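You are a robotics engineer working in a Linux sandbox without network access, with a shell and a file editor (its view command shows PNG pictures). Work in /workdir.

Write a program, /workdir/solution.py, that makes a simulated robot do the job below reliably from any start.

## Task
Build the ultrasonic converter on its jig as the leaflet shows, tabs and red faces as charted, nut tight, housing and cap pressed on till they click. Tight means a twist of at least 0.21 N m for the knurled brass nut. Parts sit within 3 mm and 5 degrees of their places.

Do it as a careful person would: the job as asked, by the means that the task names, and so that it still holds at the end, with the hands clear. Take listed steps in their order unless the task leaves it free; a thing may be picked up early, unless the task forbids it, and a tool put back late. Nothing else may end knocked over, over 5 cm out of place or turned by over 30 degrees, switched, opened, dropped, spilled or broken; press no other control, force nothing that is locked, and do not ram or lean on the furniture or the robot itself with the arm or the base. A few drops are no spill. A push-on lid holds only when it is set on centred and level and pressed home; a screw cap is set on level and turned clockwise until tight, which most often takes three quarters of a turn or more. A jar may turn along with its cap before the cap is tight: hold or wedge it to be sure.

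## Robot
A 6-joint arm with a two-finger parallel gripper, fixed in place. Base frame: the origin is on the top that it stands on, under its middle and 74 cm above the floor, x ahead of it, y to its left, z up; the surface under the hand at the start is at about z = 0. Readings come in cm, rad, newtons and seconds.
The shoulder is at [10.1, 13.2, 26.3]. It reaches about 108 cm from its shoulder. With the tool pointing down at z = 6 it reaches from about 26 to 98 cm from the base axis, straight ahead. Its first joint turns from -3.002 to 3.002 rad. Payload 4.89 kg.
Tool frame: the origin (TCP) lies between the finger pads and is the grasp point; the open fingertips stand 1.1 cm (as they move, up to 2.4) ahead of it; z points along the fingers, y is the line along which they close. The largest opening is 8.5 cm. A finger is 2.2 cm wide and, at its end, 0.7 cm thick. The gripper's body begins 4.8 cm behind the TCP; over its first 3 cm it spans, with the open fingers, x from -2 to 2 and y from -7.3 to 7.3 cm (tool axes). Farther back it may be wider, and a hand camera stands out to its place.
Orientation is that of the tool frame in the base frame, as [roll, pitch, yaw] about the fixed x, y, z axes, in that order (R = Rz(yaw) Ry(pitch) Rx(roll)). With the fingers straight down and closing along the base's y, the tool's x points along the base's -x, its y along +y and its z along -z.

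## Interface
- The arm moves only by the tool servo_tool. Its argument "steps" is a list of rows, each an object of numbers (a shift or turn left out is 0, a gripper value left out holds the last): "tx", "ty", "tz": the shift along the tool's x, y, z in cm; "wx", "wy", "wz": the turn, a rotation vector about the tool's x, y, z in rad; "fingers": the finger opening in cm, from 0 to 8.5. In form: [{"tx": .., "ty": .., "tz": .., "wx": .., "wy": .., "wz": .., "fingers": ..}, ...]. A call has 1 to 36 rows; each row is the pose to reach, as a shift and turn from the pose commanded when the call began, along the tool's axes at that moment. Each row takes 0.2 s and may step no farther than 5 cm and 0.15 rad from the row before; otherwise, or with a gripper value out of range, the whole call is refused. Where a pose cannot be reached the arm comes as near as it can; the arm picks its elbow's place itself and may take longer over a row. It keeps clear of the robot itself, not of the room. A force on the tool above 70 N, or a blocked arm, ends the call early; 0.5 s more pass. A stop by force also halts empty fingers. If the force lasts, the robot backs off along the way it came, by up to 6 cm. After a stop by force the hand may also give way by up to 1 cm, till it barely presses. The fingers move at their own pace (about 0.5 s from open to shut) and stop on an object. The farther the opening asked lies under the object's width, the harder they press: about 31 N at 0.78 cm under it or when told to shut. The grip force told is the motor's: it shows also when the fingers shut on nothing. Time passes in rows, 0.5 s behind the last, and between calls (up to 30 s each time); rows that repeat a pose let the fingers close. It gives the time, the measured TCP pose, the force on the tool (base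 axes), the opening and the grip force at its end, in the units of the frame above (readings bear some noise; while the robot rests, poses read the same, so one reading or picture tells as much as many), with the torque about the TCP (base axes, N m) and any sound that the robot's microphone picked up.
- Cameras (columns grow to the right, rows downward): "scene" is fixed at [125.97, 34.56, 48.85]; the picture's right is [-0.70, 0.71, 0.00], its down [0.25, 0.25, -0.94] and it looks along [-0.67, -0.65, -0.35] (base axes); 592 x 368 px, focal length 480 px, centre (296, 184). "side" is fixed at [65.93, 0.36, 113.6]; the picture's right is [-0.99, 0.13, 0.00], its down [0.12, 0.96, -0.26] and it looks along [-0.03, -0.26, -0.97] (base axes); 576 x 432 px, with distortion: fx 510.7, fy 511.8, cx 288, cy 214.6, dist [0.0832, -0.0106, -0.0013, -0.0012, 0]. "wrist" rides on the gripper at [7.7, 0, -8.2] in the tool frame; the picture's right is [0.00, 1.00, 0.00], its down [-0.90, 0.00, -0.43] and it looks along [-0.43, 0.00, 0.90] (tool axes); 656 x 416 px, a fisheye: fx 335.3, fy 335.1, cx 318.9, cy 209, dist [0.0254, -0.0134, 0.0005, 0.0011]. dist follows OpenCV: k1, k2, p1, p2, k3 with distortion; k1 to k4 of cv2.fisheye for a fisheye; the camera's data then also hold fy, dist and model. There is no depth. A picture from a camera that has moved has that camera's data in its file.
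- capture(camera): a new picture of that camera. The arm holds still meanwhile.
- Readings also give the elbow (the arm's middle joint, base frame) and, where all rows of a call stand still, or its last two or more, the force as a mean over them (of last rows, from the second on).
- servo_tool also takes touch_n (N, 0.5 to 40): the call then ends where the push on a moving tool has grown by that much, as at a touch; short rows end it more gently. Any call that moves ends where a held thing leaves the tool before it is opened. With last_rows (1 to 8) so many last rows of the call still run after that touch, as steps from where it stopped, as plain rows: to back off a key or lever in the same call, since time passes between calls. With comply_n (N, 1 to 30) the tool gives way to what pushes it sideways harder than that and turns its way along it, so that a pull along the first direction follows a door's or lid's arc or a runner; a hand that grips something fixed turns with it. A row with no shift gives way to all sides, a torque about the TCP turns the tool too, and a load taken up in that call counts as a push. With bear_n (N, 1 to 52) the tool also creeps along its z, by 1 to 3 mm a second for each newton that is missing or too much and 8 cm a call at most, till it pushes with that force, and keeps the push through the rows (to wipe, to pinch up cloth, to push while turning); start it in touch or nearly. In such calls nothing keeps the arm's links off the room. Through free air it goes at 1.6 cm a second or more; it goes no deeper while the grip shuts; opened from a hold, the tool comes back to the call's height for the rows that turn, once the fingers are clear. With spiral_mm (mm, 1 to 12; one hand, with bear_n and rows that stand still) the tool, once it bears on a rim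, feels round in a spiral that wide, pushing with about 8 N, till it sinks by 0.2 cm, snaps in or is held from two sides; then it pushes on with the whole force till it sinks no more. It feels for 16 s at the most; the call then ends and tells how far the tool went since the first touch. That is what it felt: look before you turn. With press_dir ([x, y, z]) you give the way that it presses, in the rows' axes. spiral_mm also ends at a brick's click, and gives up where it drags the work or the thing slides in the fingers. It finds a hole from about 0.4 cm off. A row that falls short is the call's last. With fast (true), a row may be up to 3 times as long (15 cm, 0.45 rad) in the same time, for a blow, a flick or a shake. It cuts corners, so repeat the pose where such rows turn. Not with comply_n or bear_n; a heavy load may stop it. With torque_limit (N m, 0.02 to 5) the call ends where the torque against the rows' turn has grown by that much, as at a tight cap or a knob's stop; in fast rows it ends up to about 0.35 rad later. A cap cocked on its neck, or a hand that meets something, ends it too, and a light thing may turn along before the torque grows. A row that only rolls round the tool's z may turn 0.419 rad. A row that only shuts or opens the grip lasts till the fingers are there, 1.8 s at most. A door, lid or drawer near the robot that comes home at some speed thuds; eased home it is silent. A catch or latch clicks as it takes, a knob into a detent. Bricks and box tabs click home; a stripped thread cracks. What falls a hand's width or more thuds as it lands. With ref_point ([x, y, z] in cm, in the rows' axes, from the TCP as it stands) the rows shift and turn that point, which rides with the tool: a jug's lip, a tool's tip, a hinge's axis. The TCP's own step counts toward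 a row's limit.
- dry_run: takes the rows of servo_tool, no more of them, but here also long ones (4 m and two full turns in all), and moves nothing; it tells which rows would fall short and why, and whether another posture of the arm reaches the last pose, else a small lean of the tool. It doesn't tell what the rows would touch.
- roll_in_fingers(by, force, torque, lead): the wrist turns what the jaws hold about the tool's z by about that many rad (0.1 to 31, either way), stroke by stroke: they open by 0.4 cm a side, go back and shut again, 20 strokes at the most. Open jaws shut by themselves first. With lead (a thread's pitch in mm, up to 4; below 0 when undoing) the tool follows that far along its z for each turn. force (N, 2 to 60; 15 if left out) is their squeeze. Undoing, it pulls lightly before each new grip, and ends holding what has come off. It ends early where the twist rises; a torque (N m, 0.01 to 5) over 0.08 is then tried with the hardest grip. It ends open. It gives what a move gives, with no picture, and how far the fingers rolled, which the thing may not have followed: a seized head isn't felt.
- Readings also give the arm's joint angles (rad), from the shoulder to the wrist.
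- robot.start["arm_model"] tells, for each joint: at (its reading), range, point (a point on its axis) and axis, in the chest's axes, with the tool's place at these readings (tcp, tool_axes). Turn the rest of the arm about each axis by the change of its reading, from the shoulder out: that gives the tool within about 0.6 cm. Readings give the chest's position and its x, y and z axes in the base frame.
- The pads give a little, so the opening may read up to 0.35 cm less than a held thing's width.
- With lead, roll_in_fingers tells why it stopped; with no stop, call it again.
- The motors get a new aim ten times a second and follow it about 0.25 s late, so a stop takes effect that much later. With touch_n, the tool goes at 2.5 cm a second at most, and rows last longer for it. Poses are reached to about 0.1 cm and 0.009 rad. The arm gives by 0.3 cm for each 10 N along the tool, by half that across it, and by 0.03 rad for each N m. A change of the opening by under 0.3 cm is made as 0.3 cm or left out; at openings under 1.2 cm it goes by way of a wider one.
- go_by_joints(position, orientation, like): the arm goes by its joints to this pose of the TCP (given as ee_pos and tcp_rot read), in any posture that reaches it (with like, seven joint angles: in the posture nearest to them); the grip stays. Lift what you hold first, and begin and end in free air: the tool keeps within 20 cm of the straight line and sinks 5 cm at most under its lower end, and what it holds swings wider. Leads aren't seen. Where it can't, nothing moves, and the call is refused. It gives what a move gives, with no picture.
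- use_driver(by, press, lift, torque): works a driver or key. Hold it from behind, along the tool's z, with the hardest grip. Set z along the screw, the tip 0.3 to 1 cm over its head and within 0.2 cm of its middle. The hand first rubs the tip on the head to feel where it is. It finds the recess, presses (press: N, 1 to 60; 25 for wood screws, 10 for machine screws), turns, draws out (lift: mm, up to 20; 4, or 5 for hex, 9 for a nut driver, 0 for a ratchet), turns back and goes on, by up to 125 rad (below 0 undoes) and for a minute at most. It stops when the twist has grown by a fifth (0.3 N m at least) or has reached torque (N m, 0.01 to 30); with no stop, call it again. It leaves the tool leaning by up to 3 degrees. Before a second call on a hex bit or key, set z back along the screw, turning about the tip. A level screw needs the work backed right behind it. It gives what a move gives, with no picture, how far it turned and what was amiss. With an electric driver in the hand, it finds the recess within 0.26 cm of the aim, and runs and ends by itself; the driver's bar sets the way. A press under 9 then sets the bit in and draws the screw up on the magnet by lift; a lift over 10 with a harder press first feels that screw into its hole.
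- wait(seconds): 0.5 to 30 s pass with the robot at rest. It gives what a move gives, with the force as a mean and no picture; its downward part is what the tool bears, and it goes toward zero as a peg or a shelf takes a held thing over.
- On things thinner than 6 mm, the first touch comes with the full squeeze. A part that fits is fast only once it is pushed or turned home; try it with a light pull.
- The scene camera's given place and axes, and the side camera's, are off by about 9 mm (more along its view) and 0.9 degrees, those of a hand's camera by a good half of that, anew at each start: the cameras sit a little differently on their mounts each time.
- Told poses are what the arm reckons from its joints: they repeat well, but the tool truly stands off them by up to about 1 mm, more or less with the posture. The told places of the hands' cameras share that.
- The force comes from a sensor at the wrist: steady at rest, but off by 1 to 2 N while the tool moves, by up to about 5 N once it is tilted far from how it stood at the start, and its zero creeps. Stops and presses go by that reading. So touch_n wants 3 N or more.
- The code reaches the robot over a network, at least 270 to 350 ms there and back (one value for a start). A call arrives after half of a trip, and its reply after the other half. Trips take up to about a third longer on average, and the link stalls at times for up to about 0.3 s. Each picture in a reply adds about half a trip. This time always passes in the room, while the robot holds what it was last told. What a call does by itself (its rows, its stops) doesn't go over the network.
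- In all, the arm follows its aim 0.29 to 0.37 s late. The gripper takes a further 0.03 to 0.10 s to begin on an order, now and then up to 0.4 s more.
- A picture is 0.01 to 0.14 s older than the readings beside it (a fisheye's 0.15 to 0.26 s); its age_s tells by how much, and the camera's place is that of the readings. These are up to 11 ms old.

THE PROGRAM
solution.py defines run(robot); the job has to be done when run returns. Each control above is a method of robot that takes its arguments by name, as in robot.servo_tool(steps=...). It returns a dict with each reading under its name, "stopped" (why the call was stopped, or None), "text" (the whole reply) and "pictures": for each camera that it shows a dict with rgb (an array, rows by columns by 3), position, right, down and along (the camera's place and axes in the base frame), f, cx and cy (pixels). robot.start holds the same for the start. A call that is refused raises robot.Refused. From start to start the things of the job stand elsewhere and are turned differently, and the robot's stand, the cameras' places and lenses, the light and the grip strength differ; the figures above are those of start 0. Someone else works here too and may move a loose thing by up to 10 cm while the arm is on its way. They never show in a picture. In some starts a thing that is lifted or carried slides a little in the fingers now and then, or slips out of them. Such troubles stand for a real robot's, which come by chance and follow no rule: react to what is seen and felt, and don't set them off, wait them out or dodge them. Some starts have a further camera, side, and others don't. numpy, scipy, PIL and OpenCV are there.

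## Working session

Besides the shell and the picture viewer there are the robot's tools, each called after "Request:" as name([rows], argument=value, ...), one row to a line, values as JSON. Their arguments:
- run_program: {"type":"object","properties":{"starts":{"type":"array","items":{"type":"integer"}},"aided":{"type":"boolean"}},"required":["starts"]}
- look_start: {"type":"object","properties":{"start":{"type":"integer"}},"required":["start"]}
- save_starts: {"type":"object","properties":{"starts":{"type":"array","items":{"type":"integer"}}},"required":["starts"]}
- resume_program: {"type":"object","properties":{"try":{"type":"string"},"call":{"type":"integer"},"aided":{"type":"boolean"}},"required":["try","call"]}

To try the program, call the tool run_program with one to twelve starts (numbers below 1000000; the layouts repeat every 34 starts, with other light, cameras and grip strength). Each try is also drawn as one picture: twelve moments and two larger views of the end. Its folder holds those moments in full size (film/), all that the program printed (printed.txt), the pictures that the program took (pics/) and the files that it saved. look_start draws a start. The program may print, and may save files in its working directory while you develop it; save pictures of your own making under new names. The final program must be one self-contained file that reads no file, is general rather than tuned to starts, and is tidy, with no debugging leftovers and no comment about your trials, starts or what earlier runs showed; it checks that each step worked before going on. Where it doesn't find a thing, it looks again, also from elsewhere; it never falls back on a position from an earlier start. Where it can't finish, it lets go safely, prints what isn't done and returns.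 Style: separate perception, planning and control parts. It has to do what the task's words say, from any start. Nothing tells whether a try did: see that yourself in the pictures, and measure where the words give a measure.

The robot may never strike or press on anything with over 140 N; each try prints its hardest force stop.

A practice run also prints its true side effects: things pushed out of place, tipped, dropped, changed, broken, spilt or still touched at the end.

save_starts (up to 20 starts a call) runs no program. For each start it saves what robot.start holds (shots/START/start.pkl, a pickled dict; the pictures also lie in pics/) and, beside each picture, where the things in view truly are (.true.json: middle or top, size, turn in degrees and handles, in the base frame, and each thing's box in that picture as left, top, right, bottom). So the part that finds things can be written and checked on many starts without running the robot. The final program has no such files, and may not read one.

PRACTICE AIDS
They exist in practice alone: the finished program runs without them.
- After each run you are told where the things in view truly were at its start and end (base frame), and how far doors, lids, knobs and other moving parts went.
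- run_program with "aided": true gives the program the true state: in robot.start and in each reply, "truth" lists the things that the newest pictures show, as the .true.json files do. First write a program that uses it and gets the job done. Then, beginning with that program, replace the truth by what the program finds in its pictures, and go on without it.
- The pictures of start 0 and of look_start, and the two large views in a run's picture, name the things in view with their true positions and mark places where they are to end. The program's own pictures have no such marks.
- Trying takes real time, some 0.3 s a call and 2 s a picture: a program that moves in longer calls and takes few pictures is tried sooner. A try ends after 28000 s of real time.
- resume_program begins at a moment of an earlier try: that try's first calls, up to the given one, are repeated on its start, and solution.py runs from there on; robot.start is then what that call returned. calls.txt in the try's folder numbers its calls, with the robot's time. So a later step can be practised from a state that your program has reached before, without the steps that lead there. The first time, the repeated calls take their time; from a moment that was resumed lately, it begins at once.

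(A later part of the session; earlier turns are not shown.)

```bash
cd /workdir; cat dev/src/p_control.py dev/src/r_look.py dev/src/s_job.py
```

```text
# ----------------------------------------------------------------------------
# Control
# ----------------------------------------------------------------------------

NUDGES = [np.zeros(3)] + [size * heading(k * 2 * np.pi / 6 + offset)
                          for size, offset in ((0.08, 0.0), (0.16, 0.5)) for k in (0, 3, 1, 4, 2, 5)]


class Hand:
    """Turns poses in the base frame into the robot's calls, and keeps its last readings."""

    def __init__(self, robot):
        self.robot = robot
        self._note(robot.start)

    def _note(self, reply):
        self.reply = reply
        self.pose = Pose(np.array(reply["ee_pos"], float), Rotation.from_euler("xyz", reply["tcp_rot"]).as_matrix())
        self.joints = np.delete(reply["joint angles"], 2)
        self.opening = reply["grip_width"]
        stopped = reply.get("stopped")
        if stopped and "left the tool" in stopped:
            raise Dropped("it slipped out of the fingers")
        return stopped

    def _rows(self, poses):
        rows = []
        for pose in poses:
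            step = self.pose.inverse() @ pose
            values = np.r_[step.p, Rotation.from_matrix(step.R).as_rotvec()]
            rows.append(dict(zip(("tx", "ty", "tz", "wx", "wy", "wz"), map(float, values))))
        return rows

    def follow(self, poses, opening=None, **options):
        """Go through the poses; tells whether the hand got to the last one unhindered."""
        poses = list(poses)
        while poses:
            poses = line(self.pose, poses[0], 4.9, 0.147)[:-1] + poses
            count = next((i for i, pose in enumerate(poses[:34]) if self.pose.angle_to(pose) > 2.8), 34)
            batch, poses = poses[:count], poses[count:]
            rows = self._rows(batch + batch[-1:])
            if opening is not None:
                rows[0]["fingers"] = float(np.clip(opening, 0, 8.5))
            if (self._note(self.robot.servo_tool(steps=rows, **options))
                    or np.linalg.norm(self.pose.p - batch[-1].p) > 1.0 or self.pose.angle_to(batch[-1]) > 0.06):
                return False
        return True

    def straight(self, goal, step=3.0, **options):
        return self.follow(line(self.pose, goal, step), **options)

    def shift(self, by, step=3.0, **options):
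        return self.straight(self.pose.shifted(by), step, **options)

    def feel_down(self, goal, step, touch, slack=0.15, nudges=NUDGES):
        """Lower the hand to a pose; where it snags, ease off and try again a little to the side.

        Gives the sideways shift with which it got there, or None."""
        for nudge in nudges:
            aim = goal.shifted(nudge)
            if nudge.any():
                self.shift(0.3 * UP)
                self.straight(aim.shifted((self.pose.p[2] - aim.p[2]) * UP))
            if self.straight(aim, step, touch_n=touch) or self.pose.p[2] - goal.p[2] < slack:
                return nudge
        return None

    def fingers(self, opening):
        self._note(self.robot.servo_tool(steps=[{"fingers": float(np.clip(opening, 0, 8.5))}] * 3))

    def holds(self, width):
        return self.reply["grip_force"] > 5 and abs(self.opening - width) < 0.55

    def press(self, force):
        """Push along the fingers; tells whether something clicked."""
        self._note(self.robot.servo_tool(steps=[{"tz": 0.0}] * 12, bear_n=force))
        return "snap" in str(self.reply.get("heard")) or "click" in str(self.reply.get("heard"))

    def screw(self, by, torque, lead):
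        """Turn a nut in the fingers; tells whether the twist rose."""
        return bool(self._note(self.robot.roll_in_fingers(by=by, force=20, torque=torque, lead=lead)))

    def picture(self):
        return self.robot.capture(camera="wrist")["pictures"]["wrist"]


# ----------------------------------------------------------------------------
# The job: getting about and looking
# ----------------------------------------------------------------------------

SURE, DOUBTFUL = 0.45, 0.2      # scores of a sighting


class Scout:
    """Moves the hand through free air, and keeps the picture of the bench up to date."""

    def __init__(self, robot):
        self.hand = Hand(robot)
        self.bench = Bench()
        self.mount = None
        self.grasp = None

    def look(self):
        return View(self.hand.picture(), self.mount, self.hand.pose, self.hand.opening)

    def travel(self, goal, opening=None):
        """Go to a pose by a free way; tells whether the hand got there."""
        width = self.hand.opening if opening is None else opening
        path = plan_path(self.hand.joints, goal, width, self.bench.solids(), self.grasp and self.grasp.load)
        return path is not None and self.hand.follow(path, opening)

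    def look_at(self, target, distance, tilts=(0, 0.3, -0.3, 0.6, -0.6, 0.85), facings=None):
        """A view of a point from the handiest place, in a list that is empty if there is none."""
        for tool in find_viewpoints(self.bench, self.hand.joints, target, distance, tilts, facings)[:4]:
            if self.travel(tool, 8.5):
                return [self.look()]
        return []

    def find_jig(self):
        """Look for the jig where the start pictures hint at it, else all round; then measure it."""
        hints = [hint for picture in self.hand.robot.start["pictures"].values() for hint in spot_jig(View(picture))]
        hints = [bearing(pose.p - SHOULDER) for score, pose in sorted(hints, key=lambda h: -h[0])[:2] if score > 0.6]
        for way in hints + list(np.radians([0, -45, -90, 45, 90, -115, 115])):
            lookout = Pose(SHOULDER + 38 * heading(way) + 8 * UP, pointing_down(way + np.pi, -0.2))
            if self.travel(lookout, 8.5):
                for score, rough in spot_jig(self.look())[:1]:
                    views = self._measure_jig(rough) if score > 0.72 else None
                    if views:
                        return views
        raise Trouble("the jig was not found")

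    def _place_jig(self, jig):
        """Until the leaflet and the chart are measured, keep off all the bench's back."""
        self.bench.jig = jig
        self.bench.cards = [jig @ Pose.level([x, 13, 0]) for x in (-40, 0, 40)]

    def _measure_jig(self, rough):
        self._place_jig(rough)
        views = []
        for way, (distance, tilt) in enumerate(((24, 0.0), (20, -0.3), (28, -0.3), (23, 0.15), (19, -0.15))):
            facings = rough.yaw + np.pi * (0.4 * way + np.array([0, 0.15, -0.15]))
            views += self.look_at(rough.out(5 * UP), distance, (tilt, tilt / 2), facings)
        fit = calibrate(views)
        if fit is None or fit.support < 0.55:
            return None
        self.mount = fit.mount
        for view in views:
            view.remount(fit.mount)
        self._place_jig(fit.pose)
        return views

    def survey(self):
        """Find the jig, the leaflet, the chart, the boards and the parts."""
        views = self.find_jig()
        bench = self.bench
        side = np.sign(bench.jig.into(SHOULDER)[0])
        for x, y in ((38, -2), (19, -6), (0, 0), (-19, -6), (-38, -2)):
            views += self.look_at(bench.jig.out([side * x, y, 0]), 40)
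        for x in (25, -25, 0, None):
            cards = find_cards(views, bench.jig)
            if len(cards) == 2:
                bench.cards = cards
                break
            views += [] if x is None else self.look_at(bench.jig.out([x, 10, 0]), 42)
        self.search({step.kind for step in LEAFLET}, views, bench.jig.p, 100, any_way=False)
        bench.pegs = [Cylinder.between(Pose(t.pose.p * [1, 1, 0]), max(0.8, t.kind.radius - 0.6), BOARD[2], PEG_LEVEL)
                      for t in bench.loose if t.foot > BOARD[2]]

    def missing(self, kind):
        there = self.bench.loose + self.bench.built
        return sum(step.kind is kind for step in LEAFLET) - sum(thing.kind is kind for thing in there)

    def search(self, kinds, views, around, spread, any_way=True):
        """Look from more and more places, at first near `around`, till no part of these kinds is missing."""
        fresh, tried, doubted = list(views), [], []
        for count in range(16):
            if fresh:
                self._place_boards(find_boards(views, self.bench))
                self._take_stock(kinds, fresh, views, any_way or count > 7, doubted)
            if not any(self.missing(kind) for kind in kinds):
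                return
            tried.append(least_seen(views, self.bench, around, spread, tried))
            fresh = self.look_at(tried[-1], 32)
            views += fresh

    def _place_boards(self, boards):
        """Note the boards; what stands on one that has been moved has gone with it."""
        bench = self.bench
        for board in boards:
            old = min(bench.boards, key=lambda b: level_gap(b.p, board.p), default=None)
            if old is None or (len(bench.boards) < 2 and level_gap(old.p, board.p) > 12):
                bench.boards.append(board)
            elif 1.2 < level_gap(old.p, board.p) < 12:
                board = Pose.level(board.p, old.yaw + wrap(2 * (board.yaw - old.yaw)) / 2)
                for item in bench.pegs + bench.loose:
                    if (np.abs(old.into(item.pose.p))[:2] < BOARD[:2]).all():
                        item.pose = board @ old.inverse() @ item.pose
                old.p, old.R = board.p, board.R

    def _take_stock(self, kinds, fresh, views, any_way, doubted):
        bench = self.bench
        sightings = [s for kind in kinds if self.missing(kind)
                     for s in find_parts(fresh, views, kind, bench, any_way, self.missing(kind))]
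        for sighting in sorted(sightings, key=lambda s: -s.score):
            thing = sighting.thing
            if sighting.score < DOUBTFUL or not self.missing(thing.kind) or bench.is_taken(thing):
                continue
            if sighting.score > SURE and not any_way and thing.kind is not HOUSING:
                bench.loose.append(with_tab(views, thing, bench.fixtures()))
            elif sum(t.kind is thing.kind and level_gap(t.pose.p, thing.pose.p) < 2 for t in doubted) < 1:
                doubted.append(thing)
                self.examine(thing, any_way)

    def examine(self, thing, any_way=True):
        """Look closely at a supposed part from two or three sides, and note it if it is there."""
        bench, target = self.bench, thing.pose.p
        distance = 21 + thing.kind.height / 2
        views = self.look_at(target, distance)
        for swing in (2.2, -2.2) if any_way else (2.2,):
            side = bearing(self.hand.pose.R[:, 0]) + swing + np.array([0, 0.5, -0.5])
            views += self.look_at(target, distance, (-0.25, 0.0, 0.6), side)
        for sighting in find_parts(views, views, thing.kind, bench, any_way)[:1]:
            if sighting.score > 0.75 * SURE:
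                bench.loose.append(with_tab(views, sighting.thing, bench.fixtures()))


# ----------------------------------------------------------------------------
# The job: building
# ----------------------------------------------------------------------------

PITCH = 0.15            # of the bolt's thread
THREAD_START = 12.4     # the nut's foot, set on the bolt but not yet turned
TIGHT = 0.33            # N m


class Builder(Scout):
    """Goes through the leaflet's steps."""

    def __init__(self, robot):
        super().__init__(robot)
        self.last_seen = None

    # Fetching ---------------------------------------------------------------

    def fetch(self, step):
        """Take a part so that it can go on its seat; gives that seat."""
        for _ in range(7):
            thing = self._choose(step)
            plan = self._approach(thing, step)
            if plan is not None and self._take(thing, plan.grasp):
                if plan.seat is not None:
                    return plan.seat
                self._park(plan.parking)
        raise Trouble("it could not be taken")

    def _choose(self, step):
        if self.last_seen is not None or not any(t.kind is step.kind for t in self.bench.loose):
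            around, self.last_seen = self.bench.jig.p if self.last_seen is None else self.last_seen, None
            self.search({step.kind}, [], around, 8)
        things = [t for t in self.bench.loose if t.kind is step.kind]
        if not things:
            raise Trouble("it was not found")
        return min(things, key=lambda t: (t.pose.axis[2] * step.face < 0, t.lean < 0.05 and t.foot > 1.8))

    def _lose(self, thing):
        self.bench.loose.remove(thing)
        self.last_seen = thing.pose.p

    def _approach(self, thing, step):
        """Go to stand off from a part and look at it again; gives the plan, or None if it has moved."""
        for plan in islice(plan_handling(self.bench, thing, step), 8):
            if not self.travel(backed(plan.grasp.tool, STANDOFF), plan.grasp.opening):
                continue
            sighting = confirm(self.look(), thing, self.bench)
            if sighting.score < 0.7 * SURE:
                self._lose(thing)
                return None
            moved = np.linalg.norm(sighting.thing.pose.p - thing.pose.p) + 3 * sighting.thing.pose.angle_to(thing.pose)
            thing.pose = sighting.thing.pose
            return replace(plan, grasp=plan.grasp.following(thing)) if moved < 0.8 else None
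        raise Trouble("the hand can't get at it")

    def _take(self, thing, grasp):
        hand, tool = self.hand, grasp.tool
        hand.straight(backed(tool, 2.5), touch_n=8)
        if not hand.straight(tool, 0.3, touch_n=5):
            hand.shift(0.2 * UP)
        if np.linalg.norm(hand.pose.p - tool.p) < 0.4:
            hand.fingers(grasp.width - (0.9 if thing.kind is HOUSING else 0.5))
        if not hand.holds(grasp.width):
            hand.fingers(grasp.opening)
            hand.straight(backed(tool, STANDOFF))
            self._lose(thing)
            return False
        self.bench.loose.remove(thing)
        load = hand.pose.inverse() @ thing.pose
        self.grasp = replace(grasp, load=thing.at(Pose(load.p + [0, grasp.load.pose.p[1] - load.p[1], 0], load.R)))
        hand.follow(line(hand.pose, grasp.way_out[0], 0.5) + line(*grasp.way_out, 2))
        return True

    def _check_load(self):
        """Look at the held part and note how it lies in the fingers; gives the view."""
        if not self.hand.holds(self.grasp.width):
            raise Dropped("it is no longer in the fingers")
        view, load = self.look(), self.grasp.load
        fit, _, _ = fit_held(view, load.at(view.hand @ load.pose))
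        self.grasp = replace(self.grasp, load=load.at(view.hand.inverse() @ fit.pose))
        return view

    def _let_go(self):
        self.hand.fingers(self.grasp.opening)
        thing, self.grasp = self.grasp.load, None
        return thing.at(self.hand.pose @ thing.pose)

    def _park(self, place):
        hand = self.hand
        if not self.travel(holding(self.grasp.load, place).shifted(3 * UP)):
            raise Trouble("there is no way to a free spot")
        self._check_load()
        tool = holding(self.grasp.load, place)
        hand.straight(tool.shifted(0.8 * UP), touch_n=6)
        hand.straight(tool.shifted(-0.5 * UP), 0.08, touch_n=3)
        hand.shift(0.12 * UP)
        thing = self._let_go()
        hand.straight(backed(hand.pose, STANDOFF), 1.5)
        if thing.lean < 0.2:
            self.bench.loose.append(levelled(thing, self.bench))
        else:
            self.last_seen = thing.pose.p

    # Fitting ----------------------------------------------------------------

    def _aim(self, step, seat):
        """Hover over the seat and look; gives the tool pose that has the held part right on it."""
        rise = hover_rise(step) * UP
        tool = holding(self.grasp.load, self.bench.jig @ seat)
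        if not self.travel(tool.shifted(rise + 1.5 * UP)):
            raise Trouble("there is no way to the jig")
        for _ in range(3):
            self.hand.straight(tool.shifted(rise), touch_n=8)
            view = self._check_load()
            held = self.grasp.load.at(view.hand @ self.grasp.load.pose)
            before, tool = tool, holding(self.grasp.load, find_seat(view, self.bench, held, step) @ seat)
            if level_gap(before.p, tool.p) < 0.3 and before.angle_to(tool) < 0.05:
                break
        return tool

    def _thread_on(self, step, seat, tool):
        """Feel the part over the bolt's tip and the sleeve's rim, and down to where it is let go."""
        hand = self.hand
        end = THREAD_START - step.foot if step.kind is NUT else release_gap(self.grasp, seat)
        ledges = [BOLT_TOP] + [SEAT + SLEEVE.height] * (step.kind in (ELECTRODE, RING))
        for ledge in np.array(ledges) - step.foot:
            hand.straight(tool.shifted((ledge + 0.3) * UP), 0.5, touch_n=4)
            nudge = hand.feel_down(tool.shifted(max(ledge - 0.5, end) * UP), 0.07, 3)
            if nudge is None:
                return False
            tool = tool.shifted(nudge)
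        return hand.feel_down(tool.shifted(end * UP), 0.2, 4, 0.25) is not None

    def _rise_clear(self, step):
        self.hand.shift((step.foot + hover_rise(step) + 3.5 - self.hand.pose.p[2]) * UP, 1.5)

    def _stack(self, step, seat, tool):
        if not self._thread_on(step, seat, tool):
            raise Trouble("it does not go down the bolt")
        thing = self._let_go().at(self.bench.jig @ seat)
        sighting = fit_on_bolt(self.look(), thing, self.bench.solids(), 0.3)
        self.report = sighting, thing
        self.bench.built.append(sighting.thing if step.kind is SLEEVE else thing)

    def _screw_on(self, step, seat, tool):
        hand = self.hand
        if not self._thread_on(step, seat, tool):
            raise Trouble("it does not go on the bolt")
        self.bench.built.append(self._let_go().at(self.bench.jig @ seat))
        for _ in range(6):
            tight = hand.screw(4 * np.pi, TIGHT, 10 * PITCH)
            height = hand.pose.p[2] - tool.p[2]
            self.look()
            if tight:
                return
            swing = bearing(hand.pose.R[:, 0]) - bearing(tool.R[:, 0])
            hand.straight(Pose(tool.p + max(height, -0.1) * UP, turn(swing * UP) @ tool.R))
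        raise Trouble("it did not get tight")

    def _press_on(self, step, seat, tool):
        hand = self.hand
        start = 0.3 if step.kind is HOUSING else 1.0
        hand.straight(tool.shifted((hover_rise(step) - 0.6) * UP), 0.5)
        if hand.feel_down(tool.shifted(start * UP), 0.25 if step.kind is HOUSING else 0.07, 5) is None:
            raise Trouble("it does not go on")
        if not any(hand.press(force) for force in ((24, 34, 45) if step.kind is HOUSING else (14, 20, 28))):
            raise Trouble("it did not click")
        hand.shift(0.3 * UP)
        self.bench.built.append(self._let_go().at(self.bench.jig @ seat))

    def do(self, step):
        fit = {NUT: self._screw_on, HOUSING: self._press_on, CAP: self._press_on}.get(step.kind, self._stack)
        for _ in range(4):
            try:
                seat = self.fetch(step)
                fit(step, seat, self._aim(step, seat))
                self._rise_clear(step)
                return
            except Dropped as trouble:
                print(f"{step.name}: {trouble}")
                self.last_seen, self.grasp = self.hand.pose.p * [1, 1, 0], None
                self.hand.shift(3 * UP)
        raise Trouble("it kept slipping out")

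    def stand_clear(self):
        self.hand.shift(5 * UP)


def run(robot):
    builder = Builder(robot)
    left = list(LEAFLET)
    try:
        builder.survey()
        while left:
            builder.do(left[0])
            print(f"{left.pop(0).name}: on")
    except (Trouble, robot.Refused) as trouble:
        print(f"Stopped at the {left[0].name}: {trouble}. Not done: {', '.join(step.name for step in left)}.")
    builder.stand_clear()
```

```bash
cd /workdir; cat dev/src/c_view.py dev/src/d_edges.py dev/src/e_jig.py
```

```text
# ----------------------------------------------------------------------------
# Perception: cameras and colours
# ----------------------------------------------------------------------------

BENCH_RGB = np.array([110.0, 132.0, 150.0])


class View:
    """A picture with its camera; colours are balanced on the blue bench top."""

    def __init__(self, picture, mount=None, hand=None, opening=None):
        axes = np.array([picture["right"], picture["down"], picture["along"]], float).T
        u, _, vt = np.linalg.svd(axes)
        self.told = Pose(np.array(picture["position"], float), u @ vt)
        self.focal = np.array([picture["f"], picture.get("fy", picture["f"])], float)
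        self.centre = np.array([picture["cx"], picture["cy"]], float)
        self.model, self.dist = picture.get("model"), picture.get("dist")
        self.hand, self.opening = hand, opening
        self.remount(np.zeros(6) if mount is None else mount)
        self.image = self._balanced(np.asarray(picture["rgb"], np.float32)[..., :3])

    def remount(self, mount):
        """Correct the told place by a shift and a turn in the camera's own axes."""
        self.pose = self.told @ Pose(mount[:3], turn(mount[3:]))

    @staticmethod
    def _balanced(image):
        pixels = cv2.blur(image, (5, 5))[::4, ::4].reshape(-1, 3)
        r, g, b = pixels.T
        tint = (b - r) / (b + r + 10)
        bench = pixels[(tint > 0.06) & (tint < 0.26) & (g > r) & (g < b + 3) & (g > 50)]
        if len(bench) < 200:
            return image
        bench = bench[bench[:, 1] >= np.percentile(bench[:, 1], 30)]
        return image * (BENCH_RGB / np.median(bench, 0)).astype(np.float32)

    def _fisheye(self, theta):
        k, t2 = self.dist, theta * theta
        return 1 + t2 * (k[0] + t2 * (k[1] + t2 * (k[2] + t2 * k[3])))

    def _distort(self, xy):
        k1, k2, p1, p2, k3 = self.dist
        x, y = xy[..., 0], xy[..., 1]
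        r2 = np.minimum(x * x + y * y, 2.0)
        gain = 1 + r2 * (k1 + r2 * (k2 + r2 * k3))
        return np.stack([x * gain + 2 * p1 * x * y + p2 * (r2 + 2 * x * x),
                         y * gain + p1 * (r2 + 2 * y * y) + 2 * p2 * x * y], -1)

    def project(self, points):
        local = self.pose.into(points)
        if self.model == "fisheye":
            r = np.hypot(local[..., 0], local[..., 1]) + 1e-9
            theta = np.arctan2(r, local[..., 2])
            xy = local[..., :2] * (theta * self._fisheye(np.minimum(theta, 1.4)) / r)[..., None]
        else:
            xy = local[..., :2] / np.maximum(local[..., 2:], 1e-3)
            if self.dist is not None:
                xy = self._distort(xy)
        return xy * self.focal + self.centre

    def rays(self, pixels):
        seen = (np.asarray(pixels, float) - self.centre) / self.focal
        if self.model == "fisheye":
            r = np.linalg.norm(seen, axis=-1, keepdims=True) + 1e-9
            theta = r
            for _ in range(6):
                theta = r / self._fisheye(theta)
            local = np.concatenate([seen * np.sin(theta) / r, np.cos(theta)], -1)
        else:
            xy = seen
            for _ in range(0 if self.dist is None else 6):
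                xy = xy + seen - self._distort(xy)
            local = np.concatenate([xy, np.ones_like(xy[..., :1])], -1)
        return unit(local @ self.pose.R.T)

    def on_level(self, pixels, z):
        """Where these pixels' rays meet the level z."""
        rays = self.rays(pixels)
        reach = (z - self.pose.p[2]) / np.minimum(rays[..., 2], -1e-3)
        return self.pose.p + rays * reach[..., None]

    def shows(self, points, margin=0.1):
        """Which points lie in the picture and are not behind the fingers."""
        uv = self.project(points)
        height, width = self.image.shape[:2]
        seen = ((uv > 3) & (uv < [width - 4, height - 4])).all(-1)
        if self.model == "fisheye":
            seen &= np.linalg.norm((uv - self.centre) / self.focal, axis=-1) < 1.05
        if self.hand is not None:
            eye, ends = self.hand.into(self.pose.p), self.hand.into(points)
            for low, high in finger_boxes(self.opening):
                seen &= ~crosses_box(eye, ends, low - margin, high + margin)
        return seen

    def is_near(self, points):
        """Which points are near enough for small things to be made out."""
        return np.linalg.norm(points - self.pose.p, axis=-1) < 58

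    def sample(self, pixels, blur=cv2.INTER_LINEAR):
        """Colours at an array of pixel positions."""
        flat = np.asarray(pixels, np.float32).reshape(-1, 2)
        rows = -(-len(flat) // 1024)
        grid = np.resize(flat, (rows, 1024, 2))
        colours = cv2.remap(self.image, grid, None, blur, borderMode=cv2.BORDER_REPLICATE)
        return colours.reshape(-1, 3)[:len(flat)].reshape(np.shape(pixels)[:-1] + (3,))

    def colours(self, points):
        return self.sample(self.project(points))

    @cached_property
    def edge_maps(self):
        """How clear an edge is at each pixel (0 to 1), for eight directions across it."""
        smooth = cv2.GaussianBlur(self.image, (0, 0), 0.8)
        down, right = np.gradient(smooth, axis=(0, 1))
        slopes = [np.linalg.norm(np.cos(a) * right + np.sin(a) * down, axis=-1) for a in np.arange(8) * np.pi / 8]
        slopes = np.array(slopes, np.float32) / (smooth.mean(-1) + 60)
        return np.maximum(slopes - np.roll(slopes, 4, 0), 0) / (slopes + 0.05)


def ramp(value, zero, one):
    return np.clip((value - zero) / (one - zero), 0, 1)


def blueness(c):
    return (c[..., 2] - c[..., 0]) / (c[..., 2] + c[..., 0] + 15)


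def is_bench(c):
    return ramp(blueness(c), 0.06, 0.11) * ramp(c[..., 1], 30, 45)


def is_green(c):
    return ramp((c[..., 1] - np.maximum(c[..., 0], c[..., 2])) / (c[..., 1] + 15), 0.03, 0.12)


def hue(c):
    """For a warm colour: 0 at red, 1 at yellow."""
    return (c[..., 1] - c[..., 2]) / np.maximum(c[..., 0] - c[..., 2], 1)


def is_red(c):
    return ramp((c[..., 0] - c[..., 1]) / (c[..., 0] + 15), 0.15, 0.35) * ramp(hue(c), 0.29, 0.18)


def is_copper(c):
    return ramp(-blueness(c), 0.08, 0.2) * ramp(hue(c), 0.18, 0.28) * ramp(hue(c), 0.65, 0.52)


def is_brass(c):
    return ramp(-blueness(c), 0.15, 0.3) * ramp(hue(c), 0.48, 0.58)


def is_neutral(c):
    return (1 - is_bench(c)) * ramp((largest(c) + largest(-c)) / (largest(c) + 15), 0.35, 0.22)


def is_white(c):
    return is_neutral(c) * ramp(largest(c), 95, 135)


def is_dark(c):
    return is_neutral(c) * ramp(largest(c), 150, 115)


def is_black(c):
    return is_neutral(c) * ramp(largest(c), 105, 80)


# ----------------------------------------------------------------------------
# Perception: laying a thing's edges on the pictures
#
# An outline is a function from the eye's place to rows of (point, direction),
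# all in the thing's own frame.
# ----------------------------------------------------------------------------

MOUNT_SPREAD = np.array([0.6, 0.6, 0.6, 0.015, 0.015, 0.015])


def _circle(radius, z, count):
    angles = np.linspace(0, 2 * np.pi, count, endpoint=False)
    return np.c_[radius * heading(angles) + z * UP, heading(angles + np.pi / 2)]


def _stroke(start, end, count):
    points = np.linspace(start, end, 2 * count + 1)[1::2]
    return np.c_[points, np.tile(unit(np.subtract(end, start)), (count, 1))]


def _rectangle(low, high, z, count):
    corners = [(low[0], low[1], z), (high[0], low[1], z), (high[0], high[1], z), (low[0], high[1], z)]
    return np.vstack([_stroke(corners[i - 1], corners[i], count) for i in range(4)])


def _flanks(radius, low, high, eye, count):
    """The two lines along which a cylinder turns away from the eye."""
    half = np.arccos(min(radius / (np.hypot(eye[0], eye[1]) + 1e-9), 1))
    feet = radius * heading(bearing(eye) + np.array([half, -half]))
    return np.vstack([_stroke(foot + low * UP, foot + high * UP, count if half > 0.3 else 0) for foot in feet])


class Probe:
    """The contrast along short lines across a thing's edges in one view."""
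    STEP = 0.25

    def __init__(self, view, outline, pose, reach, others=()):
        edges = outline(pose.into(view.pose.p))
        points = pose.out(edges[:, :3])
        seen = view.shows(points) & in_sight(view.pose.p, points, others, 0.03)
        self.share = seen.mean()
        self.points = points = points[seen]
        pixels = view.project(points)
        rates = np.stack([(view.project(points + 0.01 * e) - pixels) * 100 for e in np.eye(3)], -1)
        along = unit(np.einsum("nij,nj->ni", rates, edges[seen, 3:] @ pose.R.T))
        self.normals = along[:, ::-1] * [-1, 1]
        self.rates = np.einsum("ni,nij->nj", self.normals, rates)
        steps = np.arange(-reach - 1.5, reach + 1.51, self.STEP)
        self.steps = steps[3:-3]
        if not len(points):
            self.contrast = np.zeros((0, len(self.steps)))
            return
        lines = pixels[:, None] + self.normals[:, None] * steps[:, None]
        colours = sum(view.sample(lines + side * along[:, None], cv2.INTER_CUBIC) for side in (-1, 0, 1)) / 3
        change = np.linalg.norm(colours[:, 6:] - colours[:, :-6], axis=-1)
        self.contrast = cv2.GaussianBlur(change / (colours[:, 3:-3].mean(-1) + 60), (0, 0), 1.2, sigmaY=0.01)

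    def nearest_edges(self, reach):
        """For each line, where the likeliest edge lies (in pixels) and how clear it is (0 to 1)."""
        c = self.contrast
        peaks = np.zeros_like(c)
        peaks[:, 1:-1] = np.where((c[:, 1:-1] >= c[:, 2:]) & (c[:, 1:-1] > c[:, :-2]), c[:, 1:-1], 0)
        best = np.clip(np.argmax(np.sqrt(peaks) * np.exp(-0.5 * (self.steps / reach) ** 2), 1), 1, c.shape[1] - 2)
        rows = np.arange(len(c))
        before, at, after = c[rows, best - 1], c[rows, best], c[rows, best + 1]
        fraction = np.clip(0.5 * (before - after) / (before - 2 * at + after - 1e-9), -1, 1)
        return self.steps[best] + self.STEP * fraction, ramp(peaks[rows, best], 0.03, 0.12)


@dataclass
class Fit:
    pose: Pose
    support: float          # the share of the edges that the pictures bear out
    mount: np.ndarray = None


def slide(view, outline, pose, reach, ways=np.eye(3)[:2], others=()):
    """Shift a pose along two directions, by up to `reach` pixels, to where its edges are clearest."""
    probe = Probe(view, outline, pose, 1.5 * reach, others)
    if len(probe.points) < 8:
        return pose
    rates = probe.rates @ np.transpose(ways)
    sizes = np.maximum(np.abs(rates).max(0), 0.3 * np.abs(rates).max())
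    shifts = grid(*[np.arange(-reach, reach + 0.1, 0.75) / size for size in sizes], 0)[:, :2]
    at = np.clip((shifts @ rates.T - probe.steps[0]) / probe.STEP + 0.5, 0, len(probe.steps) - 1).astype(int)
    clearness = probe.contrast / (probe.contrast + 0.15)
    return pose.shifted(shifts[clearness[np.arange(len(rates)), at].mean(1).argmax()] @ ways)


def fit_edges(views, outline, pose, spread, reaches=(4, 2.5, 1.5, 1.5), others=(), axes=np.eye(3), mount=None):
    """Refine a pose on the views' edges.

    `spread` tells how far it may be off: shifts along `axes`, then turns about them.  Given a
    `mount`, the camera's place on the hand is refined too."""
    stiffness = np.diag(1 / np.r_[spread, MOUNT_SPREAD] ** 2)
    moved = np.zeros(12)
    for reach in reaches:
        rows, gaps, weights = [], [], []
        for view in views:
            probe = Probe(view, outline, pose, reach, others)
            gap, weight = probe.nearest_edges(reach)
            lever = np.cross(probe.points - pose.p, probe.rates)
            eye_lever = np.cross(probe.points - view.pose.p, probe.rates)
            camera = -np.c_[probe.rates @ view.pose.R, eye_lever @ view.pose.R] * (mount is not None)
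            rows.append(np.c_[probe.rates @ axes, lever @ axes, camera])
            gaps.append(gap)
            weights.append(weight)
        rows, gaps, weights = np.vstack(rows), np.concatenate(gaps), np.concatenate(weights)
        step = np.zeros(12)
        for scale in (1.0, 0.6, 0.4, 0.3, 0.3):
            trust = 2 * weights / (1 + ((gaps - rows @ step) / (scale * reach)) ** 2)
            step = np.linalg.solve(rows.T * trust @ rows + stiffness, rows.T @ (trust * gaps) - stiffness @ moved)
        moved += step
        pose = Pose(pose.p + axes @ step[:3], turn(axes @ step[3:6]) @ pose.R)
        if mount is not None:
            mount = mount + step[6:]
            for view in views:
                view.remount(mount)
    borne_out = weights * ramp(np.abs(gaps - rows @ step), 1.2, 0.6)
    return Fit(pose, float(borne_out.sum() / (len(borne_out) + 4)), mount)


# ----------------------------------------------------------------------------
# Perception: the jig
# ----------------------------------------------------------------------------

def _jig_patches():
    """Points on and around the jig, with the colour that each should have and its weight."""
    along, across = np.linspace(4.1, 7.2, 5), np.array([-0.95, -0.75, 0.75, 0.95])
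    plate = grid([-7, -5.5, -4, 4, 5.5, 7], [-3.2, -2.2, 2.2, 3.2], PLATE[2])
    wall = np.linspace(-2.5, 2.5, 4)
    block = np.vstack([grid(wall, [-3.3, 3.3], [2.0, 3.4]), grid([-3.3, 3.3], wall, [2.0, 3.4]),
                       grid([-2.8, 2.8], [-2.8, 2.8], 4.2)])
    bench = np.vstack([grid(np.linspace(-8, 8, 7), [-8.5, 8.5], 0), grid([-10.5, 10.5], [-4, 0, 4], 0)])
    return [(grid(-along, across, PLATE[2]), is_green, 1.0), (grid(along, across, PLATE[2]), is_red, 1.0),
            (plate, is_neutral, 1.0), (block, lambda c: 1 - is_bench(c), 0.5), (bench, is_bench, 1.0)]


def jig_likeness(view, places):
    """How much the picture looks like the jig (0 to 1) for each row of x, y, yaw."""
    cos, sin = np.cos(places[:, 2:]), np.sin(places[:, 2:])
    to_eye = view.pose.p[:2] - places[:, :2]
    eyes = np.stack([cos * to_eye[:, :1] + sin * to_eye[:, 1:], cos * to_eye[:, 1:] - sin * to_eye[:, :1],
                     np.full_like(cos, view.pose.p[2])], -1)
    total, weights = 0.0, 0.0
    for local, test, weight in _jig_patches():
        x, y, z = local.T
        points = np.stack([places[:, :1] + cos * x - sin * y, places[:, 1:2] + sin * x + cos * y,
                           z + 0 * cos], -1)
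        clear = ~crosses_box(eyes, local, np.array([-3.25, -3.25, 0]), np.array(BLOCK))
        if test in (is_green, is_red):
            clear &= ~crosses_box(eyes, local, np.array([-2.2, -2.2, 0]), np.array([2.2, 2.2, 6]))
        match = test(view.colours(points)) * view.shows(points) * clear
        total = total + weight * (match.sum(1) + 0.6) / (clear.sum(1) + 2)
        weights += weight
    return total / weights


def spot_jig(view):
    """Rough places of the jig in one picture, as (likeness, pose), the best first."""
    smooth = cv2.blur(view.image, (2, 2))
    yaws = np.radians(np.arange(0, 360, 10))
    starts = []
    for test, side in ((is_green, 1), (is_red, -1)):
        _, _, stats, middles = cv2.connectedComponentsWithStats((test(smooth) > 0.5).astype(np.uint8))
        for area, middle in sorted(zip(stats[1:, 4], middles[1:]), key=lambda s: -s[0])[:25]:
            label = view.on_level(middle, PLATE[2])
            if area >= 4 and 20 < np.hypot(*label[:2]) < 105:
                places = np.c_[(label + side * 5.7 * heading(yaws))[:, :2], yaws]
                scores = jig_likeness(view, places)
                starts.append((scores.max(), places[scores.argmax()]))
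    moves = grid([-1, 0, 1], [-1, 0, 1], [-0.1, 0, 0.1])
    found = []
    for _, place in sorted(starts, key=lambda s: -s[0])[:4]:
        for size in (1.0, 1.0, 0.5, 0.5, 0.25, 0.25):
            scores = jig_likeness(view, place + size * moves)
            place = place + size * moves[scores > scores.max() - 0.004].mean(0)
        found.append((float(scores.max()), Pose.level([place[0], place[1], 0], place[2])))
    return sorted(found, key=lambda f: -f[0])


def jig_outline(eye):
    """The jig's edges in its own frame, as an eye at this place sees them."""
    near, far, side = LABEL
    edges = [_rectangle((-x, -y), (x, y), z, 14) for x, y, z in (PLATE, BLOCK)]
    for way in (1, -1):
        corners = [(way * x, y, PLATE[2]) for x, y in ((near, side), (far, side), (far, -side), (near, -side))]
        edges += [_stroke(a, b, 10) for a, b in zip(corners, corners[1:])]
    edges += [_circle(radius, z, 40) for radius, z in STEPS]
    edges += [_circle(BOLT_TIP_RADIUS, BOLT_TOP, 20), _flanks(BOLT_RADIUS, SEAT + 0.5, BOLT_TOP - 0.4, eye, 22)]
    edges = np.vstack(edges)
    return edges[in_sight(eye, edges[:, :3], jig_solids(Pose(np.zeros(3)))[:-1]
                          + [Cylinder.between(Pose(np.zeros(3)), BOLT_TIP_RADIUS, 0, BOLT_TOP)], -0.02)]


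def calibrate(views):
    """The jig's pose and the hand camera's true mount from views all round the jig, or None."""
    marks = np.vstack([grid([-7, 7], [-5, 5], PLATE[2]), [[0, 0, SEAT]]])
    sightings = []
    for view in views:
        for _, rough in spot_jig(view)[:1]:
            fit = fit_edges([view], jig_outline, slide(view, jig_outline, rough, 10),
                            (1, 1, 1, 0.02, 0.02, 0.1), (8, 6, 4, 3, 2, 1.5))
            if fit.support > 0.45:
                sightings.append((view, view.project(fit.pose.out(marks)), fit.pose))
    if len(sightings) < 3:
        return None

    def misfit(values):
        jig, mount = Pose.level([values[0], values[1], 0], values[2]), values[3:]
        for view, _, _ in sightings:
            view.remount(mount)
        return np.concatenate([(view.project(jig.out(marks)) - pixels).ravel() for view, pixels, _ in sightings]
                              + [mount / MOUNT_SPREAD])

    first = sightings[0][2]
    values = least_squares(misfit, np.r_[first.p[:2], first.yaw, np.zeros(6)], loss="soft_l1").x
    misfit(values)
    return fit_edges([view for view, _, _ in sightings], jig_outline, Pose.level([values[0], values[1], 0], values[2]),
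                     (1, 1, 0.03, 0.001, 0.001, 0.1), (4, 3, 2, 1.5, 1.5), mount=values[3:])
```

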